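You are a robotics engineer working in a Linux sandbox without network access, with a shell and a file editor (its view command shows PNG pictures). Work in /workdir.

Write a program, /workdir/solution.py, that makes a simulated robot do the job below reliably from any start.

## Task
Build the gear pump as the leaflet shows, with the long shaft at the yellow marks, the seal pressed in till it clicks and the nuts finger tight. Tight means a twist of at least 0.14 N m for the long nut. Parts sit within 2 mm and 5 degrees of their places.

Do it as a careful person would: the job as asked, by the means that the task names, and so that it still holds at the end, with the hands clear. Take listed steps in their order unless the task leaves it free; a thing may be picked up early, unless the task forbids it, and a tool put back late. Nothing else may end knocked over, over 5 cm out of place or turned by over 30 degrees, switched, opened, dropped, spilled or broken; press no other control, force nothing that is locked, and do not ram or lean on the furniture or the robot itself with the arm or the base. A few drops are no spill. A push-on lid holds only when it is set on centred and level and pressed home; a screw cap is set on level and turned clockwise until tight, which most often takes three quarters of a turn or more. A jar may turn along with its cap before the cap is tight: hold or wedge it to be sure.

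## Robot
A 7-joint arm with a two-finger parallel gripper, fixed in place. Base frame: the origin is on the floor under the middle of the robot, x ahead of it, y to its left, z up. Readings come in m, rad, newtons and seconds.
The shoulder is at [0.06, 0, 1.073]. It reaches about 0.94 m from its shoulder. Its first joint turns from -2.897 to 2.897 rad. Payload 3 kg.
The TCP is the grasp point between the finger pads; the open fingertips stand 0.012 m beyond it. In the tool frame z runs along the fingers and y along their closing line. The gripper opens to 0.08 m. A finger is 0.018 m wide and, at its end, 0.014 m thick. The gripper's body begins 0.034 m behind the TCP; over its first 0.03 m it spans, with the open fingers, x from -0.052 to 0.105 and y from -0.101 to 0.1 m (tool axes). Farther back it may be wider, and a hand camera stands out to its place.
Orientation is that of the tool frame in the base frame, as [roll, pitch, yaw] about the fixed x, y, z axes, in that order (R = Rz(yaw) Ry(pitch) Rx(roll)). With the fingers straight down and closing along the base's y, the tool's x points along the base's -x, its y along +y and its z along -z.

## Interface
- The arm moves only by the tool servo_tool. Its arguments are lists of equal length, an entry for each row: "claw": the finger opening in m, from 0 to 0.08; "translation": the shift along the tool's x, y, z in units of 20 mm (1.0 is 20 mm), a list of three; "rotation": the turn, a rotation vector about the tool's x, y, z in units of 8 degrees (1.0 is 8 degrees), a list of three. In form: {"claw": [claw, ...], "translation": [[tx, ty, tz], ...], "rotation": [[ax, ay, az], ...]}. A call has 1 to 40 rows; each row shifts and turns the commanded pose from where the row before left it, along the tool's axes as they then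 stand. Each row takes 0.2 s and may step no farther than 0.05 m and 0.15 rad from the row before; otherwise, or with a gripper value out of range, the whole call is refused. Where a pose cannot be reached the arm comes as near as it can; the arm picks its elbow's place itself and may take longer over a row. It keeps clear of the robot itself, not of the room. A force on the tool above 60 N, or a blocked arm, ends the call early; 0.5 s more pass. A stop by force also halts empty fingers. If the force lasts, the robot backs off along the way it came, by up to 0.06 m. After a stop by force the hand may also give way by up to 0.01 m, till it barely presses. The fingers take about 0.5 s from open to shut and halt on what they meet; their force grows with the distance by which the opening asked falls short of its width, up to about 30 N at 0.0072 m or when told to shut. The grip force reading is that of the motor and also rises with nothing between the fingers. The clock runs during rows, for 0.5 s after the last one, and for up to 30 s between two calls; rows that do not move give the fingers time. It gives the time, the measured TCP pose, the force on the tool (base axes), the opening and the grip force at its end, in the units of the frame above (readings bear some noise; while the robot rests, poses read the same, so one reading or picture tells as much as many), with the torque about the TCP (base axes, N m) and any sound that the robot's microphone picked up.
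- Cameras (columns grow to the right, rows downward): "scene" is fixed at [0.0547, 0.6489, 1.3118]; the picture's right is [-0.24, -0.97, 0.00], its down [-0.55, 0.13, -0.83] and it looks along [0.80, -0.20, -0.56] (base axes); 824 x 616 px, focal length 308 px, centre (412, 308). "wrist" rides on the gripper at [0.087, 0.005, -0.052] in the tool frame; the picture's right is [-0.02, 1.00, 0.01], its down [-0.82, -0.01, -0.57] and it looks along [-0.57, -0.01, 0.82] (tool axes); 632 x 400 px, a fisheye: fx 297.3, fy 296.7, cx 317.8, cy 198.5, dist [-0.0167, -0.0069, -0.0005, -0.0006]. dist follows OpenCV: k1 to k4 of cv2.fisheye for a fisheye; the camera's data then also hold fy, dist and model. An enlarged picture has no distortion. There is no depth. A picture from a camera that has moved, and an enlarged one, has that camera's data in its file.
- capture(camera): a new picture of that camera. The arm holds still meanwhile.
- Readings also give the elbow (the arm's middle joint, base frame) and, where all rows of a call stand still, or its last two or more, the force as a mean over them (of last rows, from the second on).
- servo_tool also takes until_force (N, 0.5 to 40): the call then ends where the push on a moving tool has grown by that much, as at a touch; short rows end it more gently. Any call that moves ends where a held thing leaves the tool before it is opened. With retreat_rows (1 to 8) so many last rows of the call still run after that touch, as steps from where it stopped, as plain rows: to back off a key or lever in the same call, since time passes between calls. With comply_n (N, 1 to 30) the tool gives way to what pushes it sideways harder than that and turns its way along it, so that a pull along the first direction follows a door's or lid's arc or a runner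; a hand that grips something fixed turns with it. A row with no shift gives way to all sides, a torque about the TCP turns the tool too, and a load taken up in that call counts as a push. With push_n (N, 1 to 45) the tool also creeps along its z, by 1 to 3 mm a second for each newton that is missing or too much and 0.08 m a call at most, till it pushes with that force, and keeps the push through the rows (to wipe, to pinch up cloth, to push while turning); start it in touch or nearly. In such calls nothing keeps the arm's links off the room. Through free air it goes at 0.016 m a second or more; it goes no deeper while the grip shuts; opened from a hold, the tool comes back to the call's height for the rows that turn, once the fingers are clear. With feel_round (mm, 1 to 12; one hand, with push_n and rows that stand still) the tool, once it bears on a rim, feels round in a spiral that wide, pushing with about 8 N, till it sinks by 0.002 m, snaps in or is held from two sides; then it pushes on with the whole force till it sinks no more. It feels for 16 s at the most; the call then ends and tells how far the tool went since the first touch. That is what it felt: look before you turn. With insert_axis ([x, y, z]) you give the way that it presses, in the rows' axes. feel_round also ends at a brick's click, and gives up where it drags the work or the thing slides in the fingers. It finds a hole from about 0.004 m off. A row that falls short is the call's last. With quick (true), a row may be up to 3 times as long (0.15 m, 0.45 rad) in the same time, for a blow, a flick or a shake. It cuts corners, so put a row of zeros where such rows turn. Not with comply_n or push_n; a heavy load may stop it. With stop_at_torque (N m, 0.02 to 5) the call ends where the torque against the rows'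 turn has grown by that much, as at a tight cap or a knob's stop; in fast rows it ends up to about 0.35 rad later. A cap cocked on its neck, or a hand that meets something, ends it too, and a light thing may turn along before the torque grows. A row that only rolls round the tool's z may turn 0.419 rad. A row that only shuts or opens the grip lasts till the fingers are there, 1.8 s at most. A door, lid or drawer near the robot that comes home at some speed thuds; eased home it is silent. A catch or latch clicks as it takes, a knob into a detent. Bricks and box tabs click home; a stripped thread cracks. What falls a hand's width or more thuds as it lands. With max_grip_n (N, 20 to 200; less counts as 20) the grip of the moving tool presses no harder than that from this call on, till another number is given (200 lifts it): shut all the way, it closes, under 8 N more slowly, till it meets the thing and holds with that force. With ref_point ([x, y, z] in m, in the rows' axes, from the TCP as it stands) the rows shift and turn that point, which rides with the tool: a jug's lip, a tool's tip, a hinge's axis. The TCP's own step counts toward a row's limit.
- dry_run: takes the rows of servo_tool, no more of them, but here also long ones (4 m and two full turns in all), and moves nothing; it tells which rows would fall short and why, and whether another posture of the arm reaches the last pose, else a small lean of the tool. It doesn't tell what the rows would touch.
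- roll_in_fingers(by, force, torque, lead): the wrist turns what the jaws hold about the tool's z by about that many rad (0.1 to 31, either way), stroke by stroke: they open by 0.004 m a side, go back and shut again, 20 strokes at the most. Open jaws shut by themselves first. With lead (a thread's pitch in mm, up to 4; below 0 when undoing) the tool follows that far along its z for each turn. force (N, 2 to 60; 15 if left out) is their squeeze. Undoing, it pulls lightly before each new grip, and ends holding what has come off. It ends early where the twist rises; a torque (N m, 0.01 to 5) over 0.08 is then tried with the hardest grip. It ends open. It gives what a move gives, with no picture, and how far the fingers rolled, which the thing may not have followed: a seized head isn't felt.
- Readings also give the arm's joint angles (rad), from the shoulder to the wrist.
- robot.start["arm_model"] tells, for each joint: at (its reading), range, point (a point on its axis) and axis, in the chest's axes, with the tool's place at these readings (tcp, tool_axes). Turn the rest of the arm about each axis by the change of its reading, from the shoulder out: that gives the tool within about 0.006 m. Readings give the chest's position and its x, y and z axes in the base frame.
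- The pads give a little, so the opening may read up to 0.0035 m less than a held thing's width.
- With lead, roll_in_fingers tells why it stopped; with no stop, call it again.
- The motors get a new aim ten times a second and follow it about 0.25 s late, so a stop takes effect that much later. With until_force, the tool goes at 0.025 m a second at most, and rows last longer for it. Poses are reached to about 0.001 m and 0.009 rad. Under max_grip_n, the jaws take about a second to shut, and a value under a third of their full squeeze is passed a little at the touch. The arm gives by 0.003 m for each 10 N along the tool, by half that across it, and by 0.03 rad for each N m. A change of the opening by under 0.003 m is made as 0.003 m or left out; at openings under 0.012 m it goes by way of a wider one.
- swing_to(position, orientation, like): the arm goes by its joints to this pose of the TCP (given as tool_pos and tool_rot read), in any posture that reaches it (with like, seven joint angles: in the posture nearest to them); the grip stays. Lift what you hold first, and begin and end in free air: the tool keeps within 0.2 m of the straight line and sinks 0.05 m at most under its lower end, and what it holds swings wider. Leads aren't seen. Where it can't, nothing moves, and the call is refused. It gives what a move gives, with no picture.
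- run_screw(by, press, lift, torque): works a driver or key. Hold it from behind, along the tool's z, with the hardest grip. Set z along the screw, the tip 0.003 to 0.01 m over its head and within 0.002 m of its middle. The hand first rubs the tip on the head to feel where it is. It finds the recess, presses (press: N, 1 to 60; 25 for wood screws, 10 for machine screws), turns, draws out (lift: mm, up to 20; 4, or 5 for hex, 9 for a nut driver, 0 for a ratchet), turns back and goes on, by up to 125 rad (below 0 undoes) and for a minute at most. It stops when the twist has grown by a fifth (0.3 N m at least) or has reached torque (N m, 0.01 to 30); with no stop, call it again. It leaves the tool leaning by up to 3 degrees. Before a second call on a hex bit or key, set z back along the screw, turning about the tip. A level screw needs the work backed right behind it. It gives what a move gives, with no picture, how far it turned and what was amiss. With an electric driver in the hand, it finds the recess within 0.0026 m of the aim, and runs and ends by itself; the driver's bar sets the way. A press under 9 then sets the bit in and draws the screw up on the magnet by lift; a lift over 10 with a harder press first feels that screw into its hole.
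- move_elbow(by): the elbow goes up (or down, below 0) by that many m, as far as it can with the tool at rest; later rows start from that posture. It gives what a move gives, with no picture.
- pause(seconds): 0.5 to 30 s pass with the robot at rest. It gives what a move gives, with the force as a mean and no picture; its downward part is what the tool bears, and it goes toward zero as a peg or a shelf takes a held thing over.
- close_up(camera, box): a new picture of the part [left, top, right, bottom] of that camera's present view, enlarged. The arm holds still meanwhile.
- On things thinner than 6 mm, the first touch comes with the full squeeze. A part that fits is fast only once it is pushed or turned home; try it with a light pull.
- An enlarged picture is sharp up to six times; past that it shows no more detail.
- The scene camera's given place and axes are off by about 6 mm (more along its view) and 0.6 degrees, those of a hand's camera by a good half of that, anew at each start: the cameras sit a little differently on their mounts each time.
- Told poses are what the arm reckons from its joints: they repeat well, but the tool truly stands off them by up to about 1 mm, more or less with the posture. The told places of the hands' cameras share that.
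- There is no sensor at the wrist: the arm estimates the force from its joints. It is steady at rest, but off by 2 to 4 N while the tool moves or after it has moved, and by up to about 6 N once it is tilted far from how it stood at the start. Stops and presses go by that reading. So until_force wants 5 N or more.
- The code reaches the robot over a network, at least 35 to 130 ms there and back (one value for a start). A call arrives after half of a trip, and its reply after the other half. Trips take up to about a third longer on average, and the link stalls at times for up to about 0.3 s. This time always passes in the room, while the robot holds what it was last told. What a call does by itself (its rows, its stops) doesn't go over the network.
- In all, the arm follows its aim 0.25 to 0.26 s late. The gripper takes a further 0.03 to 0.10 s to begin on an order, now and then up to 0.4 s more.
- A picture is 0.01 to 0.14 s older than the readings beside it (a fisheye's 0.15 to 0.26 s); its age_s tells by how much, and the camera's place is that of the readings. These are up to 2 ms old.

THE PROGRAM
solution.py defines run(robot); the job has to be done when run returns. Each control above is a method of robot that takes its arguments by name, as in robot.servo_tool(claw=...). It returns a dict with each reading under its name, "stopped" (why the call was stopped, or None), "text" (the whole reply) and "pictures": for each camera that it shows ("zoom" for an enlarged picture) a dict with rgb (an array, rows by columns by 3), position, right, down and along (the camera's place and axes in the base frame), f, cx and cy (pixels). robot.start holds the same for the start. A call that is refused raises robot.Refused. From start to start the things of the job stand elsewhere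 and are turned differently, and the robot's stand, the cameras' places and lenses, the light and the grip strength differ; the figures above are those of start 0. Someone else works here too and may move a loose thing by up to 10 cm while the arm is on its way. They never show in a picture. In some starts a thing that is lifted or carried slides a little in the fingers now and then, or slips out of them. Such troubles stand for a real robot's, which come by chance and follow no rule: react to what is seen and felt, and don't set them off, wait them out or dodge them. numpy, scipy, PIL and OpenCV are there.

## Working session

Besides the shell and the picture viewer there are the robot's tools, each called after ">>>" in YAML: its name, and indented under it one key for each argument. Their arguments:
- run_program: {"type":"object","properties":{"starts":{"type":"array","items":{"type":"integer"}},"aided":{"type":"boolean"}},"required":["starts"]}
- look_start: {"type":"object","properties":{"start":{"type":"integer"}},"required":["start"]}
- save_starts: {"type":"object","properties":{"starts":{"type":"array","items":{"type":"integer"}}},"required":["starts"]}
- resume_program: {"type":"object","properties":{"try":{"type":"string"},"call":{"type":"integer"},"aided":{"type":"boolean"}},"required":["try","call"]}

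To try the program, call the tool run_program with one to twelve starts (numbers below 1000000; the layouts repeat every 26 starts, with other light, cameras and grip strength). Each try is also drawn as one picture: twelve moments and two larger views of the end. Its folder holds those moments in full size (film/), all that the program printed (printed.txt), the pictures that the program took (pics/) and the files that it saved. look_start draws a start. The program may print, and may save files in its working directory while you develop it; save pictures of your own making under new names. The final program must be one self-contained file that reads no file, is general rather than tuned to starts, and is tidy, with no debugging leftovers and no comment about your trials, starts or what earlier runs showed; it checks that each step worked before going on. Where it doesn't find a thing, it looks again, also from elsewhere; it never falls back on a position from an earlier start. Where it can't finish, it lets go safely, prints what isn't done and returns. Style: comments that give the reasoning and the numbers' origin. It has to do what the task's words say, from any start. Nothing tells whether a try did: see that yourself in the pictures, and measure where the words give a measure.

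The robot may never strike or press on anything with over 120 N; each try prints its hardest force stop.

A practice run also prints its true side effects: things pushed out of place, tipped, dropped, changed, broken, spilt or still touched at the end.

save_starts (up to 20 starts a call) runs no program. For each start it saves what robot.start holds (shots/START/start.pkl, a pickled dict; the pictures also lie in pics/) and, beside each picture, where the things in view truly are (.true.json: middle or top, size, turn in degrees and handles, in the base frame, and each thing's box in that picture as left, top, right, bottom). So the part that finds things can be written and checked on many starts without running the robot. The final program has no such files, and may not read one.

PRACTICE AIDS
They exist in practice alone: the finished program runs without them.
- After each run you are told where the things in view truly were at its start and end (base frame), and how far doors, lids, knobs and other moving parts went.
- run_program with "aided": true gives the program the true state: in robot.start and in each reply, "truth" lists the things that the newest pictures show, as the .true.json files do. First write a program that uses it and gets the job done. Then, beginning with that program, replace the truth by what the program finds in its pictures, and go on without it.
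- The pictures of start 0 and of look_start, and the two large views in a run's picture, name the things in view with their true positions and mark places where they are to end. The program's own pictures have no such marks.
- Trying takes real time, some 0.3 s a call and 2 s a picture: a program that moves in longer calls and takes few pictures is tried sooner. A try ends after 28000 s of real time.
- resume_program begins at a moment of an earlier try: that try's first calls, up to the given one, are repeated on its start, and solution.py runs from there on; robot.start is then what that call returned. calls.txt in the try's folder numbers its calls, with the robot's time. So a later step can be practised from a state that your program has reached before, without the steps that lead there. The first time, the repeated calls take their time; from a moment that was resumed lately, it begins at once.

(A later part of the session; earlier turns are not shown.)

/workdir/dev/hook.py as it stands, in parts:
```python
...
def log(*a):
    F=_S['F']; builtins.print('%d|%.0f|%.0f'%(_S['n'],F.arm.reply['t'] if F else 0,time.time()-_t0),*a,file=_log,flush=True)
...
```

```bash
cd /workdir && cat src/70_*.py; cat dev/hook.py dev/mk.sh dev/lg dev/py dev/ed.py dev/plan_test.py dev/lib.py dev/mont.py
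```

```text
# ------------------------------------------------------------------ getting about and looking


class Scout:
    """Carries the hand through free air, and keeps the bench's model true with the hand's camera."""

    def __init__(self, arm):
        self.arm, self.bench = arm, None
        self.held = None  # the part in the fingers, with its pose in the tool's frame

    def check(self, stopped=None):
        if self.held and self.arm.width < self.held.kind.grip / 2:
            part, self.held = self.held, None
            raise Lost(f"the {part.kind.name} slipped out of the fingers")
        if stopped:
            raise Setback(f"a move through free air ended early ({stopped})")

    def load(self):
        """The points of the hand and of what it holds, in the tool's frame."""
        points = hand_points(self.arm.width)
        return np.r_[points, self.held.corners()] if self.held else points

    def raised(self, pose, level):
        """The pose with all of the hand above that level, and its joint angles or None."""
        for _ in range(2):
            pose, joints = self.arm.stretched(pose + Z * max(0, level - (pose @ self.load())[:, 2].min()))
        return pose, joints

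    def rise(self, way):
        """Straight up, slowly at first, so that a part leaves its hole or the fingers a part without a jerk."""
        heights = [height for height in np.cumsum([2, 4, 7, 10] + [20] * 20) if height < way] + [way]
        self.check(self.arm.follow([self.arm.aim + Z * height for height in heights]))

    def travel(self, goal):
        """Up, and across to the goal or to above it."""
        arm, relief = self.arm, self.bench.relief()
        for room in (12, 25, 45, 75, 120):
            (start, first), (end, last) = (self.raised(pose, relief.prisms[:, 6].max() + room) for pose in (arm.aim, goal))
            if last is None:
                continue
            path = np.linspace(arm.joints if first is None else first, last, 25)[1:]
            if all(relief.depth(arm.kinematics(joints)[0] @ self.load(), 8) < -9 for joints in path):
                if start.p[2] > arm.aim.p[2] + 1:
                    self.check(arm.move(start, step=25))
                self.check(arm.swing(end, last))
                return
        raise Setback("there is no clear way for the hand")

    def lower(self, goal):
        """Down among the parts; it ends at a light touch, in case something has been put there."""
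        self.check(self.arm.move(goal, step=5, rest=2, until_force=10))

    def approach(self, goal, opening=None):
        arm = self.arm
        if norm((goal.p - arm.aim.p)[:2]) > 8 or norm(rotvec(goal.R @ arm.aim.R.T)) > 0.15:
            self.travel(goal)
        if opening is not None and opening != arm.claw:
            arm.jaws(opening)
        self.lower(goal)

    def look(self, point, radius):
        view = self.arm.zoom(point, radius)
        view.blockers += self.bench.blockers()
        return view

    def look_at(self, part):
        return self.look(part.pose.p, max(25, 0.7 * part.kind.size.max()))

    def perch(self, eye):
        """Puts the camera at eye, or nearer the robot, looking down with the open fingers 30 degrees off."""
        arm, ahead = self.arm, self.bench.board.R[:, 1]
        for back, turn in itertools.product((0, 40, 80, 120), (0, -0.15, -0.3, -0.45, -0.6, -0.9, 0.5)):
            R = down(heading(ahead) + turn, 0.42)
            pose = Pose(eye - ahead * back - R @ arm.mount.p, R)
            if arm.posture(pose) is not None:
                self.travel(pose)
                return arm.jaws(80)
        raise Setback("the camera cannot be brought there")

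    def find_jig(self):
        """Looks out and down from shoulder height, first the way the hand stands, then to either side."""
        arm, scale = self.arm, 0.96  # the middle of the kits' sizes
        ahead = heading(arm.pose.p - arm.shoulder)
        arm.move(arm.aim + Z * max(0, arm.shoulder[2] - arm.aim.p[2]), claw=80)
        for reach, turn in itertools.product((480, 560), (0, 0.6, -0.6, 1.2, -1.2)):
            pose = Pose(arm.shoulder, rot(Z * (ahead + turn))) @ Pose((reach, 0, 50), down(np.pi, 0.15))
            joints = arm.posture(pose)
            if joints is None or arm.swing(pose, joints):
                continue
            arm.rest()
            rgb, tried = arm.robot.capture(camera="wrist")["pictures"]["wrist"]["rgb"], []
            for patch in yellow_patches(rgb, 12):
                if len(tried) < 6 and all(norm(patch.mean(0) - pixel) > 25 for pixel in tried):
                    tried.append(patch.mean(0))
                    view = arm.zoom(arm.camera.p + 450 * arm.sight(tried[-1]), 140)
                    for guess in jig_guesses(view, scale):
                        jig, quality = fit([view], guess, scaled(jig_outline(), scale), (4, 4, 8, 15, 15, 30), 2000)
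                        # A drawing of the jig has no studs that stand up, and matches far less well.
                        if quality > 0.55 and norm(jig.p - arm.shoulder) < 1000:
                            return jig, scale
        raise Trouble("the jig with its yellow marks was not found")

    def calibrate(self):
        """Finds the jig, the kit's scale and the camera's true place from views all round the jig."""
        arm, outline, shots = self.arm, jig_outline(), []
        rough, scale = self.find_jig()
        jig, state, anchors = rough, np.r_[np.zeros(12), 100 * scale], outline[::9, :3]

        def errors(x):
            points = rough.nudged(x) @ (anchors * x[12] / 100)
            for view, _ in shots:
                view.pose = view.told.nudged(x[6:12])
            misses = [(view.project(points) - pixels).ravel() * 200 / view.f for view, pixels in shots]
            return np.concatenate(misses + [x[6:12] * 0.05, [(x[12] - 96) * 0.05]])  # weak priors for the first views

        side, back = np.pi / 2, 2.9
        for yaw, pitch, distance in ((0, 0, 330), (0, 0, 220), (0, -0.3, 260), (-side, 0, 330), (-side, 0, 220),
                                     (-side, 0.4, 220), (side, 0, 330), (side, 0.4, 220), (side, 0, 220),
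                                     (back, 0.6, 280), (back, 0.6, 200)):
            pose = arm.facing(jig.p, down(heading(-jig.R[:, 1]) + yaw, pitch), distance)
            if arm.posture(pose) is None:
                continue
            self.bench = Bench(jig, scale)
            self.travel(pose)
            arm.rest()
            view = arm.zoom(jig.p + Z * 10, 90)
            guesses = [jig, *itertools.islice(jig_guesses(view, scale), 2)]
            seen, quality = max((fit([view], guess, scaled(outline, scale), (3, 3, 3, 12, 12, 20)) for guess in guesses),
                                key=lambda result: result[1])
            if quality > 0.5:
                shots.append((view, view.project(seen @ (anchors * scale))))
                solution = least_squares(errors, state, loss="cauchy" if len(shots) > 7 else "linear", f_scale=0.15)
                state = solution.x
                jig, arm.correction, scale = rough.nudged(state), state[6:12], state[12] / 100
        if len(shots) < 5 or solution.fun.std() > 1:
            raise Trouble("the views of the jig do not agree")
        self.bench = Bench(Pose(jig.p, aligning(jig.axis, Z) @ jig.R), scale)  # the table is level

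    def survey(self, shift):
        """Pictures of strips across the board, each from above it and from the next strip toward the middle."""
        bench, views = self.bench, []
        stands = {u: (u, u - 190 * np.sign(u - 1)) for u in (-380, -190, 0, 190, 380)}
        for stand in stands:
            self.perch(bench.on_board(stand, shift - 95, MAT + 400))
            views += [self.look(bench.on_board(u, v), 120 * bench.scale) for u in stands if stand in stands[u] for v in (-205, 10)]
        return views

    def inspect(self, part):
        """A doubtful sighting, fitted again from half as far."""
        views = []
        for side in (-45, 45):
            self.perch(part.pose.p + self.bench.board.R @ (side, -45, 215))
            views.append(self.look_at(part))
        return part.recognised(views, 2.5, 200)

    def take_stock(self, shift=0):
        """Forgets the parts that are no longer where they were, and looks for all that are missing."""
        bench, views = self.bench, self.survey(shift)
        for part in list(bench.loose):
            if part.shown(views) and part.refitted(part.shown(views), 1).match < GOOD_MATCH:
                bench.loose.remove(part)
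        # Slabs come first, since their holes pass for small parts; a part is upright unless none is found so.
        slabs, small = ([kind for kind in bench.kinds.values() if kind.slab == slab] for slab in (True, False))
        for kinds, lying in ((slabs, False), (small, False), ([kind for kind in small if kind.name != "washer"], True)):
            doubts = []
            for part in sorted((part for kind in kinds for part in bench.candidates(views, kind, lying)), key=lambda part: -part.match):
                like = [other for other in doubts if other.kind is part.kind]
                if (part.match < GOOD_MATCH or bench.missing(part.kind) <= 0 or not bench.vacant(part)
                        or len(like) > 3 or any(part.overlaps(other) for other in like)):
                    continue
                seen = part if part.match > SURE_MATCH + 0.1 * lying else self.inspect(part)
                (bench.loose if seen.match > CLOSE_MATCH else doubts).append(seen)

    def find_jig_again(self):
        """The jig is not fixed, and a part that goes in a little askew slides it along the mat."""
        bench, view = self.bench, self.look(self.bench.jig.p, 95)
        if self.held:
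            pose = self.arm.pose @ self.held.pose
            view.blockers += [Box(pose @ Pose(Z * z), size / 2 + 1) for z, size in self.held.kind.solids]
        outline = scaled(jig_outline(), bench.scale)
        for guess, shift in itertools.chain([(bench.jig, 1), (bench.jig, 5)], ((guess, 5) for guess in jig_guesses(view, bench.scale))):
            level = Pose(np.r_[guess.p[:2], bench.board.p[2]], guess.R)
            pose, quality = fit([view], level, outline, (shift, shift, 0.3, 0.01, 0.01, 10 * shift))
            if quality > GOOD_MATCH + 0.1:
                return bench.move_jig(pose)
        raise Setback("the jig is not where it was")


import pickle,builtins,time,traceback,os
np.set_printoptions(precision=1,suppress=True,linewidth=200,legacy='1.25')
Pose.__repr__=lambda s:'%s%s'%(s.p,s.twist()[3:].round().astype(int))
_log=open('log.txt','w'); _t0=time.time(); _S={'n':0,'F':None,'k':0,'quiet':False}
def log(*a):
    F=_S['F']; builtins.print('%d|%.0f|%.0f'%(_S['n'],F.arm.reply['t'] if F else 0,time.time()-_t0),*a,file=_log,flush=True)
def print(*a): builtins.print(*a); log('PRINT',*a)
def inJ(p):
    b=_S['F'].bench; return b.jig.inv()@p if b else p
def extra(o):
    return ' | '.join(l for l in o.get('text','').split('\n') if l and not l.startswith('joints allow') and l.split(':')[0] not in ('mean force','t','tool_pos','tool_rot','contact_force','moment','grip_width','gripper_force','joint angles','elbow','chest position','chest axes'))[:400]
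def save(v,pose,M,name):
    im=np.ascontiguousarray(v.rgb[...,::-1])
    for _,P,_,_ in visible([v],pose,M):
        for u in v.project(pose@P): cv2.circle(im,tuple(int(a) for a in (u*16).clip(-9999,99999)),12,(255,0,255),-1,cv2.LINE_AA,4)
    _S['k']+=1; cv2.imwrite('d%03d_%03d_%s.jpg'%(_S['n'],_S['k'],name.replace(' ','_')),im)
def hook(cls,name,before=None,after=None):
    f=getattr(cls,name)
    def g(s,*a,**k):
        if before: before(s,*a,**k)
        r=f(s,*a,**k)
        if after: after(r,s,*a,**k)
        return r
    setattr(cls,name,g)
def _refit(r,s,views,*a,**k):
    if not _S['quiet'] and (len(a)>1 or r.match<.45) and (len(views)==1 or r.match>0):
        log('  see',s.kind.name,'%.2f'%r.match,'d',s.pose.inv()@r.pose,'J',inJ(r.pose.p)); views and save(views[0],r.pose,s.kind.outline,s.kind.name)
hook(Part,'refitted',after=_refit)
hook(Bench,'candidates',lambda *a:_S.update(quiet=True),lambda *a:_S.update(quiet=False))
hook(Scout,'take_stock',after=lambda r,s,*a,**k:log('stock',[(p.kind.name[:3],round(p.match,2),inJ(p.pose.p).round()) for p in s.bench.loose],'MISSING',[k.name for k in s.bench.kinds.values() if s.bench.missing(k)>0]))
hook(Scout,'calibrate',after=lambda r,s:log('cal',s.bench.jig,'%.4f'%s.bench.scale,s.arm.correction))
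hook(Scout,'look',after=lambda r,s,*a:_S.update(view=r))
def _mj(s,pose):
    o=scaled(jig_outline(),s.scale); log('  jig %.2f'%match([_S['view']],pose,o),s.jig.inv()@pose); save(_S['view'],pose,o,'jig')
hook(Bench,'move_jig',_mj)
hook(Fitter,'pick',lambda s,p,st:log(' pick',inJ(p.pose.p)),lambda r,s,*a:log(' held',s.held.pose.p,(s.held.pose.axis*1000).round(),'w %.1f'%s.arm.width,s.arm.reply.get('gripper_force')))
hook(Fitter,'set_down',lambda s,st:log(' set_down'))
hook(Fitter,'tamp',lambda s,k,st,h:log(' tamp %.1f'%h),lambda r,*a:log(' tamped %.1f'%r))
hook(Fitter,'run_down',lambda s,t:log(' run_down %.1f'%t),lambda r,s,t:log(' ran',inJ(s.arm.pose.p),s.arm.joints))
hook(Arm,'press',lambda s,*a,**k:_S.update(P=[]),lambda r,s,g,*a,**k:log('  press',inJ(g.p),'left %.1f'%r,' '.join('%.1f/%.0f'%(z-g.p[2],f) for z,f in _S.pop('P'))))
def _state(F,st):
    b=F.bench; i=STEPS.index(st); log('STEP',i,st.name)
    pickle.dump(dict(i=i,n=_S['n'],J=b.jig.twist(),B=b.board.twist(),s=b.scale,fix=F.arm.correction,start=_S['start'],aim=F.arm.aim.twist(),claw=F.arm.claw,
        loose=[(p.kind.name,p.pose.twist(),p.match) for p in b.loose],fitted=[(p.kind.name,p.pose.twist(),p.match) for p in b.fitted]),open('state%02d.pkl'%i,'wb'))
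    if i>=STOP: raise Trouble('dev stop')
hook(Fitter,'fit_part',_state)
hook(Scout,'__init__',after=lambda r,s,a:_S.update(F=s))
def restore(F,C):
    T=lambda x:Pose().nudged(x); b=F.bench=Bench(T(C['J']),C['s']); b.board=T(C['B']); F.arm.correction=C['fix']
    b.loose,b.fitted=([Part(b.kinds[n],T(x),m) for n,x,m in C[k]] for k in ('loose','fitted'))
    F.arm.rest(); F.arm.aim=T(C['aim']); F.arm.claw=C['claw']
_run=run
def run(robot):
    class R:
        start=robot.start; Refused=robot.Refused
        def __getattr__(s,n):
            def f(**k):
                _S['n']+=1
                try: r=getattr(robot,n)(**k)
                except robot.Refused as e: log('REFUSED',n,e); raise
                if 'P' in _S and 'tool_pos' in r: _S['P'].append((r['tool_pos'][2]*1000,r['contact_force'][2]))
                if n not in('close_up','capture') and (extra(r) or r.get('stopped')): log('  !',n,r.get('stopped'),extra(r),inJ(np.array(r['tool_pos'])*1000),r['contact_force'],r['grip_width'])
                return r
            return f
    st=dict(robot.start)
    try:
        if RESUME:
            C=pickle.load(open(RESUME,'rb')); _S['start']=C['start']; _S['n']=C['n']; F=Fitter(Arm(R(),C['start'])); restore(F,C)
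            if 'experiment' in globals(): return experiment(F,C)
            for s in STEPS[C['i']:]: F.fit_part(s)
            F.withdraw()
        else:
            st['pictures']={'wrist':st['pictures']['wrist']}; _S['start']=st; _run(R())
    except Exception: log(traceback.format_exc()); builtins.print('CRASH')
    log('END')
#!/bin/bash
# usage: mk.sh STOP [state.pkl] [extra.py]
cd /workdir; (cat src/[1-9]*.py; echo; echo "STOP=${1:-99}; RESUME='${2:+/workdir/$2}'"; cat dev/hook.py $3) > solution.py; python3 -m py_compile solution.py; python3 -m pyflakes solution.py 2>/dev/null | head
#!/bin/bash
sed 's/  */ /g; s/\. / /g; s/\.\]/]/g; s/\[ /[/g; s/ \]/]/g; s/array//g; s/np.float64//g' /workdir/runs/$1*/log.txt
#!/bin/bash
cd /workdir; OPENBLAS_NUM_THREADS=1 PYTHONPATH=$PYTHONPATH:/workdir/dev timeout ${TO:-500} python3 "$@" 2>&1 | sed -u 's/  */ /g; s/\. / /g; s/\.\]/]/g; s/np.float64//g; s/\[ /[/g'
def sub(f,a,b):
    import glob
    f=glob.glob('/workdir/src/%s_*.py'%f)[0] if isinstance(f,int) else f
    s=open(f).read(); assert s.count(a)==1,(f,a,s.count(a)); open(f,'w').write(s.replace(a,b))
from data2 import *
def bench_of(k):
    C=load(k); J=C['J']; J=Pose(J.p,rot(Z*heading(J.R[:,0]))); b=Bench(J,C['s']); a=Arm(None,C['start'])
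    for t in C['T']:
        if t['name'] in NAMES:
            kd=b.kinds[NAMES[t['name']]]; R=rot(Z*np.radians(t['yaw']))
            if t['tilt']>20: R=rot(J.R[:,0]*np.radians(t['tilt']))@J.R
            b.loose.append(Part(kd,Pose(np.array(t['centre'])*1000,R)))
    return a,b
if __name__=='__main__':
  for k in map(int,sys.argv[1:]):
    a,b=bench_of(k); P=Planner(a,b); out=[]; t0=time.time()
    for st in STEPS:
        kd=b.kinds[st.name]; L=sorted([p for p in b.loose if p.kind is kd],key=lambda p:norm(p.pose.p-a.shoulder))
        if L:
            p=L[0]; g=P.grasp(p,st)
            while not g and b.leaflet<160: b.leaflet+=25; g=P.grasp(p,st); out.append('L')
            b.leaflet=LEAFLET
            if not g: out.append('NONE:%s%s'%(st.name,(b.jig.inv()@p.pose.p).round()))
            else:
                s=st.name[:2]+'%.0f'%(angle(g.tool.axis,-Z)*100)+('' if g.opening-kd.grip>15 else 'o%.0f'%(g.opening-kd.grip))
                if not P.seating(g.held,st): s+='B%s'%(b.jig.inv()@P.berth(g.held,st,p).p)[:2].round()
                else: s+='d%.0f'%P.seating(g.held,st)[1]
                out.append(s)
            b.loose.remove(p)
        if st.name!='nut' and not P.tamping(kd,st): out.append('notamp')
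        b.fitted.append(Part(kd,b.on_jig(st.place,st.home)))
    print(k,'%.0fs'%(time.time()-t0),' '.join(out),flush=True)
import glob,pickle,time,sys,base64
for _f in sorted(glob.glob('/workdir/src/[1-9]*.py')): exec(compile(open(_f).read(),_f,'exec'))
from mont import mont
np.set_printoptions(precision=2,suppress=True,linewidth=200)
Pose.__repr__=lambda s:str(s.twist())
def unpack(p,fix):
    p=dict(p)
    if 'rgb' not in p: p['rgb']=cv2.imdecode(p['png'],1)
    return View(p,fix)
def draw(v,items,k=1,crop=None):
    im=cv2.resize(np.ascontiguousarray(v.rgb[...,::-1]),None,fx=k,fy=k,interpolation=cv2.INTER_CUBIC); U=[]
    for pose,M in items:
        P,T=showing(M,pose.inv()@v.pose.p)
        for u in v.proj(pose@P) if 0 else v.project(pose@P):
            U.append((u+.5)*k-.5); cv2.circle(im,tuple(int(a) for a in (U[-1]*16).clip(-9999,99999)),9,(255,0,255),-1,cv2.LINE_AA,4)
    if crop and U:
        U=np.array(U); c=(U.max(0)+U.min(0))/2; h=np.ptp(U,axis=0).max()*.65; z=crop/2/h
        im=cv2.warpAffine(im,np.array([[z,0,crop/2-z*c[0]],[0,z,crop/2-z*c[1]]]),(crop,crop),flags=cv2.INTER_AREA)
    return im
NAMES={'journal bush':'bush','dowel pin':'dowel','gear housing':'housing','pump front cover':'cover','thick washer':'washer','shaft seal':'seal','long nut':'nut','side plate':'side plate','drive gear':'drive gear','idler gear':'idler gear'}
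import cv2,sys,numpy as np,os
def mont(files,cols=2,scale=1.0,out='/workdir/tmp/a.png'):
    ims=[]
    for f in files:
        im=cv2.imread(f) if isinstance(f,str) else f
        if scale!=1: im=cv2.resize(im,None,fx=scale,fy=scale,interpolation=cv2.INTER_AREA if scale<1 else cv2.INTER_CUBIC)
        if isinstance(f,str): cv2.putText(im,os.path.basename(f)[:-4],(4,14),0,.45,(0,255,255),1)
        ims.append(im)
    H=max(i.shape[0] for i in ims);W=max(i.shape[1] for i in ims)
    rows=-(-len(ims)//cols)
    M=np.zeros((rows*H,cols*W,3),np.uint8)
    for k,i in enumerate(ims): M[k//cols*H:k//cols*H+i.shape[0],k%cols*W:k%cols*W+i.shape[1]]=i
    cv2.imwrite(out,M)
if __name__=='__main__':
    mont(sys.argv[4:],int(sys.argv[2]),float(sys.argv[3]),'/workdir/tmp/%s.png'%sys.argv[1])
```

```bash
cd /workdir && dev/lg 028_start1/ | cut -c1-420; ls runs/028_start1 | grep -v jpg
```

```text
calls.txt
film
film.png
log.txt
pics
printed.txt
solution.py
state00.pkl
state01.pkl
state02.pkl
state03.pkl
state04.pkl
state05.pkl
state06.pkl
state07.pkl
state08.pkl
state09.pkl
state10.pkl
state11.pkl
state12.pkl
state13.pkl
state14.pkl
state15.pklsed: can't read /workdir/runs/028_start1/*/log.txt: No such file or directory
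```

```bash
cd /workdir && cat > dev/lg <<'EOF'
#!/bin/bash
sed 's/  */ /g; s/\. / /g; s/\.\]/]/g; s/\[ /[/g; s/ \]/]/g; s/array//g; s/np.float64//g' /workdir/runs/$1/log.txt
EOF
dev/lg 028_start1 | cut -c1-330
```

```text
39|42|34 cal [523.7 487.8 781.9][0 0 -684] 0.9976 [0.1 1.3 -3.5 -0.5 2.5 0.8]
69|59|131 stock [('sid', 0.87, ([-315., 12., -32])), ('sid', 0.85, ([-175., 12., -33])), ('hou', 0.83, ([-77., -228., -32])), ('cov', 0.76, ([-289., -243., -31])), ('bus', 0.86, ([76., -112., -36])), ('bus', 0.85, ([127., -174., -36])), ('nut', 0.84, ([224., -120., -36])), ('sea', 0.84, ([357., -77., -37])), ('nut', 0.8, ([158.,
69|59|131 STEP 0 bush
69|59|132 pick [126.7 -174.1 -36.4]
73|97|151 see bush 0.77 d [0.2 0.5 1.2][0 0 0] J [126.6 -173.6 -35.1]
78|103|158 see bush 0.66 d [-0.1 0.2 0.5][0 0 0] J [126.4 -173.4 -3.9]
78|103|158 held [0.7 0.1 12.7] [-150 -0 -989] w 16.6 43.0
82|111|166 jig 0.69 [-0.1 -0.1 -0.2][0 0 0]
83|111|168 see bush 0.64 d [-0.5 0.1 0.2][0 0 0] J [-12.8 0.1 21.6]
88|117|180 press [-12.7 0.1 15.2] left -1.0 3.7/-0 1.5/-0 -1.0/0 -1.0/0
92|122|184 see bush 0.85 d [0.5 -0.2 -0.2][0 0 0] J [-14 0.1 -7.6]
92|122|184 STEP 1 bush
92|122|184 pick [75.7 -111.4 -35.6]
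97|132|191 see bush 0.76 d [0.1 0.2 0.6][0 0 0] J [75.6 -111.2 -35]
102|138|197 see bush 0.63 d [0 0.8 0.3][0 0 0] J [76.5 -111.1 -2.4]
102|138|197 held [1.4 0 12.8] [-149 -0 -989] w 16.2 43.0
106|149|208 jig 0.69 [0.3 0.1 0][0 0 0]
107|149|209 see bush 0.61 d [0.1 0.2 0.1][0 0 0] J [13.2 -0.1 21.5]
112|155|222 press [13.1 -0.1 15.3] left -0.8 3.7/-0 1.7/-0 -0.8/-0 -0.9/0
116|159|226 see bush 0.80 d [0.2 -0.4 0.1][0 0 0] J [13.9 0.2 -7.4]
116|159|226 STEP 2 dowel
116|159|226 pick [277.3 6.8 -18]
121|166|231 see dowel 0.70 d [0.7 -1.2 0.1][-33 -20 0] J [278.6 6.3 -18]
126|173|243 see dowel 0.57 d [-0.2 0 -0.8][0 0 0] J [278.7 5.6 13.1]
126|173|243 see dowel 0.57 d [-0.3 0 -0.8][0 0 0] J [278.7 5.6 13]
126|173|243 held [-0.2 0.1 21.8] [0 0 -1000] w 6.7 43.1
130|179|250 jig 0.72 [0.3 0 0.3][0 0 0]
131|179|251 see dowel 0.45 d [-0.6 0.2 -0.2][5 13 0] J [0.6 21.3 38.9]
131|179|251 see dowel 0.44 d [-0.4 0.1 -0.3][0 0 0] J [0.4 21.3 38.8]
140|190|286 press [-0.6 21.4 39.9] left -0.7 6.2/-0 4.1/0 3.4/5 1.8/6 1.3/8 0.4/9 -0.7/12 -0.8/-4
144|194|293 see dowel 0.33 d [-0.1 -0 1.4][0 0 0] J [0.1 21.5 11.4]
144|194|293 see dowel 0.72 d [0.2 -0.1 2.5][5 15 0] J [-0.2 21.5 17.4]
144|194|293 tamp 7.5
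153|206|323 press [0 21.4 45.9] left -0.3 7.8/4 7.6/12 5.7/15 0.6/16 -0.3/22 0.7/-1
154|207|324 tamped -0.3
154|207|324 STEP 3 dowel
154|207|324 pick [335.9 6.5 -18.4]
159|214|329 see dowel 0.70 d [0.3 -0.5 -0.1][-2 -2 0] J [336.5 6.2 -18.5]
164|221|339 see dowel 0.55 d [-0.4 -0 -0.2][-9 1 0] J [336.1 6.1 12.8]
164|221|340 see dowel 0.55 d [-0.4 -0 -0.2][-9 1 0] J [336.1 6.1 12.9]
164|221|340 held [0.4 -0 21.2] [-1 9 -1000] w 7.0 43.2
168|228|348 jig 0.67 [-0.3 -0.1 0][0 0 0]
169|228|349 see dowel 0.51 d [0.1 0 -0.1][1 0 0] J [0.1 -21.3 39.2]
169|228|349 see dowel 0.51 d [4.7 0.1 0.1][-3 283 0] J [4.6 -21.2 39.3]
176|236|371 press [0.3 -21.6 39.2] left 0.0 6.8/0 3.7/0 2.3/4 1.1/6 0.0/6 0.0/0
180|241|376 see dowel 0.31 d [0.2 -0.5 0.4][0 0 0] J [0.2 -21.9 10.4]
180|241|376 see dowel 0.70 d [0.1 -0.4 3][6 -7 0] J [0.1 -21.9 18]
180|241|376 tamp 8.0
188|251|402 press [0 -21.4 45.9] left -0.2 8.1/2 5.8/8 1.7/9 -0.2/14 -0.1/-0
189|252|403 tamped -0.2
189|252|403 STEP 4 side plate
189|252|403 pick [-175.1 12.1 -32.7]
194|262|409 see side plate 0.66 d [-0 -0.2 0.6][6 5 -1] J [-175.1 12.4 -32.1]
199|268|422 see side plate 0.62 d [-0.7 -0.1 -0.3][0 0 3] J [-175.4 12.6 -0.1]
199|268|422 held [-0.7 0.1 8.3] [0 0 -1000] w 57.6 42.7
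203|272|428 jig 0.76 [-0 0.1 -0.1][0 0 0]
204|272|429 see side plate 0.57 d [0 -0 -0][0 0 0] J [-0.3 -0.1 99]
204|272|429 see side plate 0.57 d [0 -0 -0][3 0 -1] J [-0.3 -0.1 99]
209|279|438 press [-0.7 -0.2 67.7] left 0.0 4.9/-2 1.3/-3 0.0/-3 -0.2/-3
217|289|465 press [-0.7 -0.2 20.1] left -0.0 40.9/-3 33.6/-2 27.0/-2 20.4/-2 13.8/-2 7.2/-2 -0.0/-1 -0.5/-2
221|293|469 see side plate 0.52 d [0.1 0.1 -0.1][0 0 0] J [-0.1 -0.1 1.9]
221|293|470 see side plate 0.52 d [0.1 0.1 -5.1][0 0 0] J [-0.1 -0.1 1.9]
221|293|470 see side plate 0.52 d [0.1 0.1 -15][0 0 0] J [-0.1 -0.1 2]
221|293|470 STEP 5 housing
221|293|470 pick [-76.7 -228 -32.4]
226|307|478 see housing 0.79 d [0.3 -0 0.3][-4 -4 0] J [-76.7 -227.7 -32.1]
231|314|491 see housing 0.74 d [0.2 -0.2 0.2][-1 -4 -2] J [-76.5 -228 -0.1]
231|314|491 held [0.2 0.2 5.8] [-4 -1 -1000] w 57.8 42.2
235|324|508 jig 0.83 [-0.2 0 -0.1][0 0 0]
236|324|509 see housing 0.59 d [-0 -0 -0][0 0 0] J [0.2 0.3 106.8]
236|324|509 see housing 0.59 d [-0 -0 -0][-1 0 1] J [0.3 0.3 106.8]
241|331|518 press [0.1 -0.2 73.2] left -0.2 5.1/-3 1.9/-2 -0.2/-2 -0.1/-2
250|342|552 press [0.1 -0.2 20.8] left -0.4 45.3/-3 38.0/-4 31.1/-3 24.5/-3 17.7/-2 10.4/-3 4.0/-2 -0.4/-1 0.1/-1
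254|347|558 see housing 0.58 d [-0.4 0.1 0.1][0 0 -1] J [0.4 -0.1 14.1]
254|347|558 see housing 0.58 d [-0.3 0.1 -4.8][0 0 0] J [0.3 -0.1 14.1]
254|347|558 see housing 0.58 d [-0.3 0.1 -14.8][1 0 -1] J [0.3 -0.1 14.1]
254|347|558 STEP 6 drive gear
254|347|558 pick [162.7 6.6 -2.5]
259|353|562 see drive gear 0.60 d [-0.3 0.7 1.4][12 -1 -11] J [162 6.5 -1.2]
264|359|579 see drive gear 0.44 d [-0.1 -0.1 -0.4][0 0 -70] J [162 5.9 30.3]
264|359|579 see drive gear 0.44 d [-0.1 -0.2 -0.4][-2 1 -68] J [162 5.9 30.3]
264|359|579 held [-0 0.1 35.4] [0 -0 -1000] w 11.4 43.1
268|366|585 jig 0.81 [0.2 -0.1 -0][0 0 -1]
269|366|586 see drive gear 0.48 d [-0.1 -0.1 -0][-3 2 5] J [-13.6 0.1 60.4]
269|366|587 see drive gear 0.47 d [-0.1 -0 -0.1][0 0 4] J [-13.6 0 60.4]
275|373|617 press [-13.6 -0.1 75.8] left -1.0 5.1/-1 1.6/-2 0.8/-1 -1.0/-2 -0.2/-3
279|377|658 press [-13.6 -0.1 61.6] left -0.2 7.6/-2 0.5/-2 -0.2/-2 -0.3/-2
283|381|666 see drive gear 0.66 d [0.4 0.1 1][0 -1 -4] J [-13.9 -0.1 26.2]
283|381|666 STEP 7 idler gear
283|381|666 pick [220.5 6.9 -13.9]
287|387|670 see idler gear 0.57 d [-0.2 -0.4 0.3][0 0 2] J [220.8 6.6 -13.5]
292|394|690 see idler gear 0.44 d [0.1 -0.3 0.2][0 0 238] J [220.4 6.8 18.6]
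292|394|690 see idler gear 0.44 d [0.2 -0.3 0.2][0 0 236] J [220.3 6.8 18.6]
292|394|690 held [0.1 0.3 26.6] [0 0 -1000] w 11.2 43.0
296|400|698 jig 0.75 [0.1 -0.1 0.1][0 0 0]
297|400|699 see idler gear 0.39 d [0.3 0.1 0.3][5 5 -11] J [13.3 -1.1 49]
297|400|699 see idler gear 0.39 d [0.3 0.1 0.3][5 5 -12] J [13.3 -1.1 49]
302|406|706 press [14 0.2 55.2] left -0.5 4.9/-2 1.8/-2 -0.5/-2 -0.3/-2
305|410|711 press [14 0.2 47.2] left -0.9 1.3/-2 -0.9/-2 -0.2/-2
309|414|727 see idler gear 0.68 d [0.2 -0 -0.2][0 0 -5] J [13.3 -0.2 13.6]
309|414|727 STEP 8 side plate
309|414|727 pick [-315 12.3 -32.3]
314|423|734 see side plate 0.66 d [-0.2 -0.4 0.2][0 0 1] J [-314.7 12.7 -32.1]
319|430|752 see side plate 0.60 d [0.2 -0.1 -0][1 -2 2] J [-315 12.8 -0.1]
319|430|752 see side plate 0.60 d [0.2 -0.1 -0][1 -2 2] J [-315 12.8 -0.1]
319|430|752 held [0.2 0.1 8] [-2 1 -1000] w 57.6 42.7
323|434|759 jig 0.82 [-0 -0.1 0.1][0 0 -1]
324|434|760 see side plate 0.58 d [0 0 -0][0 0 0] J [0.1 0.1 100.3]
324|434|760 see side plate 0.58 d [0 0 -0][0 0 0] J [0.1 0.1 100.3]
329|441|771 press [0.2 -0.2 68.4] left -0.1 4.8/-2 1.4/-2 -0.1/-2 -0.0/-2
335|448|785 press [0.2 -0.2 36.7] left -0.1 24.2/-2 17.3/-3 10.2/-3 3.7/-3 -0.1/-3 -0.0/-3
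339|452|790 see side plate 0.39 d [0.1 -0.2 0.4][0 0 0] J [-0.1 0.2 26.1]
339|452|790 see side plate 0.39 d [0 -0.2 -4.7][0 1 1] J [-0 0.2 26.1]
339|452|790 see side plate 0.39 d [0.1 -0.2 -14.6][1 1 0] J [-0.1 0.2 26.1]
339|452|790 STEP 9 cover
339|452|790 pick [-288.8 -243.4 -31.1]
344|467|799 see cover 0.69 d [0.4 -0.2 0.1][1 -3 0] J [-289.1 -243.1 -31]
349|474|824 see cover 0.64 d [0.1 -0.2 -0.5][0 1 4] J [-288.7 -243.4 0.2]
349|474|824 held [0.1 0.1 6.5] [1 40 -999] w 58.3 43.3
353|479|832 jig 0.65 [-0.2 0.2 0][0 0 1]
354|479|833 see cover 0.70 d [-0 0 -0][0 1 0] J [0.2 0.2 109]
359|486|845 press [-0 0.3 75.8] left -1.1 4.7/-5 1.6/-5 -1.1/-5 -0.9/-5
365|493|871 press [-0 0.3 46.2] left 0.1 21.9/-6 15.2/-5 8.7/-5 1.4/-5 0.1/-5 0.1/-5
369|498|878 see cover 0.60 d [0.3 0.3 -0.1][0 -1 3] J [0.3 0.3 38.6]
369|498|878 STEP 10 seal
369|498|878 pick [356.7 -77.2 -37.3]
374|507|884 see seal 0.74 d [0.2 -0.3 0.3][0 0 0] J [357 -77.4 -37.1]
379|513|908 see seal 0.52 d [-0.5 -0.1 -0.4][-1 0 0] J [357.2 -77.8 -4.7]
379|513|908 see seal 0.52 d [-0.5 -0.1 -0.4][-1 0 0] J [357.1 -77.8 -4.8]
379|513|908 held [-0.5 0.1 11.4] [-0 -1 -1000] w 20.2 43.1
383|519|914 jig 0.70 [-0 -0.2 -0.1][0 0 -1]
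384|519|915 see seal 0.56 d [-0 -0 -0][-1 0 0] J [-13.3 0.1 83.3]
384|519|915 see seal 0.56 d [0.1 -0 0][-1 0 0] J [-13.2 0.2 83.3]
389|525|920 press [-13 0.2 74.8] left 0.3 5.1/0 1.9/-0 0.3/-0 0.3/-1
392|528|975 press [-13 0.2 62.4] left -0.2 6.0/-1 -0.2/0 -0.2/-0
396|532|1077 see seal 0.55 d [0.5 0.4 1.4][0 0 0] J [-13.1 0.5 48.3]
396|532|1077 see seal 0.55 d [0.5 0.4 -3.6][0 0 0] J [-13 0.5 48.3]
396|532|1077 see seal 0.55 d [0.6 0.4 -13.5][0 0 0] J [-13 0.5 48.4]
396|532|1077 tamp 1.4
405|543|1218 ! servo_tool None heard: snap [-13.5 -0.4 63.9] [1.5, 2.6, 24.4] 0.0142
406|545|1268 press [-13.5 -0 61.4] left 2.5 3.8/5 3.7/11 3.5/19 2.5/24 2.7/-1
407|546|1279 tamped 0.0
407|546|1279 STEP 11 washer
407|546|1279 pick [-173.5 -184 -31.6]
412|555|1285 see washer 0.64 d [-0.1 0.6 -0.6][0 0 0] J [-173.9 -183.7 -32.1]
417|561|1315 see washer 0.61 d [-0.5 0.2 -0.8][0 0 0] J [-173.3 -183.5 -0.6]
417|561|1315 held [0.5 0.1 11.5] [0 0 -1000] w 16.6 43.3
421|566|1322 jig 0.82 [-0 0.3 -0][0 0 0]
422|566|1323 see washer 0.67 d [0.1 -0 -0.1][0 0 0] J [-41.8 19.3 79.5]
427|572|1331 press [-42.3 19.2 70.9] left -0.2 5.3/-1 1.6/-1 -0.2/-1 -0.1/-1
430|575|1374 press [-42.3 19.2 63.9] left -0.4 0.6/0 -0.4/1 -0.4/1
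434|579|1382 see washer 0.69 d [-0.2 -0.1 0.2][0 0 0] J [-41.7 19.1 51.6]
434|579|1382 STEP 12 washer
434|579|1383 pick [-226.7 -182.5 -32]
439|588|1389 see washer 0.64 d [0.3 0.5 -0.1][0 0 0] J [-226.8 -182 -32.1]
444|594|1421 see washer 0.54 d [0.5 -0 0.9][0 0 0] J [-227.3 -182.1 -0.2]
444|594|1421 see washer 0.54 d [0.6 -0.1 0.8][0 0 0] J [-227.5 -182.1 -0.3]
444|594|1421 held [-0.4 0.1 9.9] [0 -0 -1000] w 16.6 43.0
448|599|1429 jig 0.84 [0.1 -0.3 0][0 0 0]
449|599|1430 see washer 0.59 d [-0.1 0.1 0.1][0 0 0] J [42.2 19.1 79.3]
449|599|1430 see washer 0.59 d [-0.1 0.1 0.1][0 0 0] J [42.2 19 79.3]
454|605|1438 press [42.3 19 69.1] left -0.7 5.0/-1 2.2/-2 -0.7/-1 0.4/-1
456|607|1444 press [42.3 19 62.4] left 0.1 0.1/-1 0.1/-1
460|611|1452 see washer 0.66 d [-0 0.2 0.2][0 0 0] J [41.9 18.7 51.6]
460|611|1452 STEP 13 washer
460|611|1452 pick [-279.1 -182.3 -31.9]
465|620|1459 see washer 0.65 d [0.1 0.2 -0.4][0 0 0] J [-279.2 -182.1 -32.3]
470|626|1491 see washer 0.55 d [1 -0.4 0.9][0 0 0] J [-280.1 -181.8 0.1]
470|626|1492 see washer 0.55 d [1 -0.4 0.8][0 0 0] J [-280.1 -181.7 0.1]
470|626|1492 held [-1 0.2 9.8] [0 0 -1000] w 16.8 42.6
474|631|1499 jig 0.83 [-0 0.3 -0.3][0 0 0]
475|631|1500 see washer 0.61 d [0.1 -0.1 -0][0 0 0] J [-41.7 -18.8 78.8]
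480|637|1508 press [-40.8 -19.1 69.2] left -0.9 5.4/-0 2.4/0 -0.9/-0 0.3/-0
482|639|1529 press [-40.8 -19.1 62.4] left 0.1 0.1/-0 -0.0/0
486|643|1546 see washer 0.69 d [-0.5 -0.1 0.5][0 0 0] J [-41.5 -18.7 51.9]
486|643|1546 STEP 14 washer
486|643|1546 pick [-330.1 -184.2 -32]
491|653|1553 see washer 0.67 d [0.2 0.3 0.1][0 0 0] J [-330.2 -183.8 -31.9]
496|660|1594 see washer 0.56 d [-0 0.2 0.2][0 0 0] J [-329.6 -183.4 -0.4]
496|660|1594 see washer 0.55 d [-0 0.2 0.3][0 0 0] J [-329.6 -183.4 -0.4]
496|660|1594 held [0.2 0.1 10.5] [0 0 -1000] w 16.7 43.3
500|664|1602 jig 0.85 [0.1 -0.3 0.2][0 0 0]
501|664|1603 see washer 0.60 d [-0.1 0.3 0.2][0 0 0] J [41.9 -18.6 79.3]
501|664|1603 see washer 0.60 d [-0.2 0.3 0.2][0 0 0] J [42 -18.6 79.3]
506|670|1611 press [41.4 -18.8 69.6] left -1.0 5.2/0 2.6/-0 -1.0/-1 0.2/-1
508|673|1615 press [41.4 -18.8 62.6] left -0.1 -0.1/0 0.1/0
512|677|1620 see washer 0.67 d [-0.6 -0 0.2][0 0 0] J [42.2 -18.5 51.6]
512|677|1620 STEP 15 nut
512|677|1620 PRINT Not finished: dev stop Still to be fitted: nut, nut, nut, nut.
515|682|1623 END
```

```bash
cd /workdir && dev/lg 028_start0 | cut -c1-300 | awk '/STEP 2 /,0' | grep -v "^[0-9|]* jig" | head -70; echo ======; dev/lg 028_start20 | cut -c1-360 | awk '/STEP 2 /,0' | grep -v "^[0-9|]* jig"
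```

```text
145|196|276 STEP 2 dowel
145|196|276 pick [295.2 -12.9 -17.9]
150|204|283 see dowel 0.65 d [-0.5 -0.1 0][0 1 0] J [295 -13.4 -17.9]
154|210|288 see dowel 0.66 d [-0.3 0.1 0.1][0 0 0] J [294.8 -13.5 -17.8]
159|217|299 see dowel 0.58 d [0.2 -0 -0][0 0 0] J [295 -13.5 13.6]
159|217|299 see dowel 0.58 d [0.2 -0 -0][0 0 0] J [295 -13.5 13.6]
159|217|299 held [2.2 0.1 20.9] [-149 -0 -989] w 7.1 29.8
164|224|308 see dowel 0.54 d [-0 -0 -0][0 0 0] J [0.5 21.2 39.2]
164|224|308 see dowel 0.54 d [-0 -0 -0][0 0 0] J [0.5 21.2 39.2]
175|237|359 press [-0.6 20.8 39] left -0.3 6.2/0 3.9/2 3.6/7 3.3/9 2.4/13 1.4/15 0.9/18 0.8/19 -0.3/19 -0.4/1
179|241|365 see dowel 0.36 d [0.1 -0.1 1.5][0 0 0] J [0.1 21.5 11.5]
179|241|365 see dowel 0.76 d [-0.2 -0 2.8][0 0 0] J [-0.1 21.3 17.8]
179|241|365 tamp 7.8
191|256|413 press [0 21.5 46] left -0.0 8.0/6 7.9/12 7.8/18 7.6/24 5.2/28 -0.0/29 0.2/3
192|257|416 tamped -0.0
192|257|416 STEP 3 dowel
192|257|417 pick [336.9 7.6 -17.5]
197|268|424 see dowel 0.66 d [-0.3 0 -0.5][0 0 0] J [336.6 7.4 -18]
202|275|436 see dowel 0.57 d [-0.4 0.3 0.3][10 8 0] J [336.6 7 14]
202|275|436 see dowel 0.63 d [-0.7 0.4 1.1][28 82 0] J [336.4 6.7 14.8]
202|275|436 held [7.4 0.2 18] [-511 -6 -860] w 6.9 30.0
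207|282|445 see dowel 0.53 d [-0.1 0 0][-4 -3 0] J [0.4 -21.4 38.9]
207|282|445 see dowel 0.53 d [0.8 -0.3 -0.1][8 47 0] J [0.7 -20.5 38.8]
216|292|491 press [-0.6 -24.2 37.3] left 6.2 6.4/3 6.4/8 6.3/12 6.3/16 6.2/20 6.2/21 6.2/21 6.4/2
217|294|495 PRINT dowel: the dowel caught on something 6 mm early; trying again
220|295|498 see dowel 0.59 d [0.8 -0.3 0.1][-6 -13 0] J [0.6 -20.9 38.4]
220|295|498 see dowel 0.58 d [1.1 -0.4 0][0 0 0] J [0.7 -20.6 38.4]
229|305|547 press [-1.4 -24.8 37.2] left 6.0 6.1/2 6.1/6 6.1/11 6.0/15 6.1/19 6.0/20 6.0/22 6.1/4
230|307|550 PRINT dowel: the dowel caught on something 6 mm early; trying again
233|308|553 see dowel 0.54 d [0.3 -0.3 0][0 0 0] J [1.1 -20.7 38.6]
233|308|553 see dowel 0.56 d [2.6 -0.8 -1.1][0 0 0] J [1.6 -18.4 37.5]
242|319|602 press [-0.4 -25.4 37.2] left 6.3 6.2/2 6.2/6 6.2/11 6.1/16 6.3/18 6.3/20 6.3/20 6.4/2
243|320|605 PRINT dowel: the dowel caught on something 6 mm early; trying again
246|321|608 see dowel 0.55 d [0.1 -0 0][0 0 0] J [0.7 -20.7 38.8]
246|321|608 see dowel 0.55 d [0.6 -0.1 -0.1][8 22 0] J [0.8 -20.2 38.7]
255|332|654 press [-1.2 -24.4 37.2] left 6.6 6.6/2 6.6/7 6.5/11 6.7/15 6.7/19 6.6/19 6.6/21 6.6/1
256|333|657 PRINT dowel: the dowel caught on something 7 mm early; trying again
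259|334|660 see dowel 0.54 d [0.1 0.1 0][5 1 0] J [0.9 -20.8 38.1]
259|334|660 see dowel 0.55 d [2.4 -0.5 -1.1][0 0 0] J [1.5 -18.4 37]
271|348|727 press [-1.4 -25.8 37.1] left 0.8 6.2/2 6.2/8 6.1/11 2.5/11 2.5/16 1.0/17 0.8/21 0.8/21 0.8/21 0.8/20 0.8/4
275|353|735 see dowel 0.28 d [0.1 0.1 0.8][0 0 0] J [-0.5 -22 10.8]
275|353|735 see dowel 0.47 d [-0.1 0.2 3][-9 9 0] J [-0.6 -22.2 18]
275|353|735 see dowel 0.61 d [-0 0.2 -2.3][0 0 0] J [-0.5 -22.2 22.7]
275|353|735 tamp 12.7
314|396|930 press [0 -21.5 46] left 0.3 10.2/2 8.4/8 8.2/15 8.1/20 8.0/28 7.9/35 7.2/42 6.8/47 6.7/51 6.3/52 5.9/51 5.6/52 5.2/51 4.9/52 4.7/53 4.5/52 4.3/53 4.1/52 4.0/52 3.6/52 3.4/52 3.2/53 3.0/52 2.8/53 2.6/52 2.4/53 2.0/52 1.8/52 1.5/53 1.1/52 0.9/52 0.6/53 0.3/52 0.4/3
315|398|934 tamped 0.3
315|398|934 STEP 4 side plate
315|398|934 pick [-174.5 12.3 -32.2]
320|407|940 see side plate 0.59 d [0.9 1.4 0.7][0 1 1] J [-175.4 10.9 -31.5]
325|414|961 see side plate 0.59 d [-0.4 -0.1 -0.1][5 1 -2] J [-175.5 11.2 0.4]
325|414|961 see side plate 0.59 d [-0.4 -0.1 -0.1][5 1 -2] J [-175.5 11.2 0.4]
325|414|961 held [-0.4 0.1 8.1] [1 45 -999] w 57.8 30.5
330|417|969 see side plate 0.56 d [0 -0 0][0 -1 0] J [0.4 1.7 99.6]
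330|417|970 see side plate 0.56 d [0 -0 0][0 -1 0] J [0.4 1.7 99.6]
335|424|980 press [-0.4 -0.5 67.6] left -0.6 5.0/-1 2.1/-1 -0.6/-1 -0.6/-1
345|436|1095 press [-0.4 -0.5 21] left -0.7 39.5/-0 32.5/-0 26.3/0 22.5/6 22.2/10 13.8/0 6.8/1 0.4/-0 -0.7/-0 -0.7/-1
349|440|1102 see side plate 0.48 d [0.1 0.1 0.7][0 0 -2] J [-0.1 -0.1 2.7]
349|440|1102 see side plate 0.48 d [0 0.1 -4.3][0 2 -2] J [-0 -0.1 2.7]
349|440|1102 see side plate 0.48 d [0.1 0.1 -14.3][0 2 -2] J [-0.1 -0.1 2.7]
349|440|1102 STEP 5 housing
349|440|1102 pick [-325 -119.1 -32.3]
354|449|1108 see housing 0.74 d [0.5 0.8 1.1][0 0 1] J [-325.1 -120.1 -31.2]
359|456|1124 see housing 0.65 d [0.1 -0.1 0.1][0 1 2] J [-325.3 -120 0.4]
359|456|1124 held [0.1 0.1 5.9] [1 0 -1000] w 57.8 30.2
364|461|1135 see housing 0.53 d [-0 0 -0][0 0 0] J [-0.1 -0.1 107.2]
364|461|1135 see housing 0.53 d [-0 0 -0][0 0 0] J [-0.1 -0.1 107.2]
369|468|1154 press [0.1 -0.1 73.4] left -0.7 5.2/-0 2.0/-0 -0.7/-0 -0.2/-0
378|480|1206 press [0.1 -0.1 20.9] left -0.8 45.4/-0 38.8/-0 31.9/-0 25.0/1 18.4/1 11.6/1 5.3/0 -0.8/0 -0.3/-0
382|484|1212 see housing 0.54 d [0.3 0 0.5][0 0 0] J [-0.3 -0 14.5]
382|484|1212 see housing 0.54 d [0.3 0 -4.5][0 0 0] J [-0.3 -0 14.5]
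======
133|182|273 STEP 2 dowel
133|182|273 pick [272.4 -13 -17.5]
138|190|279 see dowel 0.61 d [-0 -0.7 -0.4][0 0 0] J [272.9 -13.5 -17.9]
143|197|289 see dowel 0.48 d [-0.2 0.2 -0.3][1 0 0] J [272.7 -13.6 14.1]
143|197|289 see dowel 0.49 d [0 0.2 -0.2][3 6 0] J [272.5 -13.6 14.3]
143|197|289 held [-0.1 -0.2 21.1] [0 1 -1000] w 6.6 60.1
148|204|298 see dowel 0.45 d [-0 -0 0.1][2 7 0] J [-0.6 21.5 38.6]
148|204|298 see dowel 0.45 d [-0 -0 0][0 0 0] J [-0.6 21.5 38.5]
155|212|322 press [0 21.1 38.5] left -0.0 5.9/-0 3.9/2 2.6/5 0.9/7 -0.0/8 -0.0/1
159|217|327 see dowel 0.26 d [-0.1 -0 0.9][0 0 0] J [0.1 21 10.6]
159|217|327 see dowel 0.68 d [0 -0 3][1 -1 0] J [-0 21.1 17.7]
159|217|327 tamp 8.0
167|227|356 press [-0 21 45.3] left 0.2 8.2/5 6.6/9 2.2/10 0.2/15 0.3/1
168|228|358 tamped 0.2
168|228|358 STEP 3 dowel
168|228|359 pick [329.5 6.9 -17.2]
173|236|364 see dowel 0.61 d [-0.2 -0.5 -0.6][-1 20 0] J [329.6 6.4 -17.9]
178|243|376 see dowel 0.59 d [-1.3 0.1 1.2][8 51 0] J [328.9 6.1 15]
178|243|376 see dowel 0.64 d [1.2 -0.5 0.9][43 234 0] J [331.1 7.5 14.7]
178|243|376 held [3.2 -0.1 19.6] [-512 19 -859] w 6.6 60.0
183|250|386 see dowel 0.47 d [-0.1 0.1 -0][0 0 0] J [-0.7 -21.5 38.3]
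183|250|386 see dowel 0.50 d [-1.8 0.5 -0.2][31 131 0] J [-0.6 -23.2 38.1]
194|263|432 press [0.3 -28.1 36] left 5.6 6.3/2 6.3/8 6.2/12 6.1/17 6.1/19 5.8/19 5.7/19 5.6/20 5.6/20 5.6/1
195|264|435 PRINT dowel: the dowel caught on something 6 mm early; trying again
198|266|438 see dowel 0.49 d [1.1 -0.2 -0.7][0 0 0] J [-0.1 -20.1 36.7]
198|266|438 see dowel 0.49 d [1.1 -0.2 -0.7][0 0 0] J [-0.1 -20.1 36.7]
207|276|474 press [-0.3 -29.3 36.7] left 1.8 5.3/1 5.3/6 5.2/11 1.7/11 1.6/18 1.6/20 1.8/20 1.8/3
211|281|485 see dowel 0.24 d [-0.2 -0.9 1.7][0 0 0] J [0.2 -21 11.5]
211|281|485 see dowel 0.58 d [-0.2 -0.9 2.2][0 0 0] J [0.2 -21 17]
211|281|485 see dowel 0.63 d [-0.3 -0.9 -3][0 0 0] J [0.2 -21.1 21.8]
211|281|485 tamp 12.0
227|302|545 press [-0 -21 45.3] left 8.6 9.7/3 9.3/10 9.1/17 9.0/25 8.8/33 8.7/42 8.9/48 8.8/51 8.8/52 8.6/53 9.2/2
228|303|550 tamped 8.6
228|303|550 tamp 8.6
241|319|611 press [-0 -21 45.3] left 8.3 9.0/6 9.0/12 8.8/21 8.7/29 8.5/36 8.4/45 8.3/50 8.3/53 8.3/51 8.3/51 9.0/2
242|320|615 tamped 8.3
242|320|615 tamp 8.3
255|336|681 press [-0 -21 45.3] left 7.5 8.8/7 8.6/12 8.4/21 8.3/29 8.2/36 8.0/42 7.8/50 7.7/51 7.6/51 7.5/50 7.9/3
256|337|685 tamped 7.5
256|337|685 PRINT Not finished: the dowel does not go home; it is 7.5 mm above its place Still to be fitted: dowel, side plate, housing, drive gear, idler gear, side plate, cover, seal, washer, washer, washer, washer, nut, nut, nut, nut.
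259|345|689 END
```

```bash
cd /workdir && ls runs/028_start20/d1[78]* runs/028_start20/d2* runs/028_start0/d20[27]* runs/028_start0/d275*; python3 dev/mont.py a 3 0.7 runs/028_start20/d173*dowel.jpg runs/028_start20/d178*dowel.jpg runs/028_start20/d183*dowel.jpg $(ls runs/028_start20/d211*dowel.jpg | tail -1)
```

```text
runs/028_start0/d202_029_dowel.jpg
runs/028_start0/d202_030_dowel.jpg
runs/028_start0/d207_032_dowel.jpg
runs/028_start0/d207_033_dowel.jpg
runs/028_start0/d275_046_dowel.jpg
runs/028_start0/d275_047_dowel.jpg
runs/028_start0/d275_048_dowel.jpg
runs/028_start20/d173_024_dowel.jpg
runs/028_start20/d178_025_dowel.jpg
runs/028_start20/d178_026_dowel.jpg
runs/028_start20/d182_027_jig.jpg
runs/028_start20/d183_028_dowel.jpg
runs/028_start20/d183_029_dowel.jpg
runs/028_start20/d211_033_dowel.jpg
runs/028_start20/d211_034_dowel.jpg
runs/028_start20/d211_035_dowel.jpg
```

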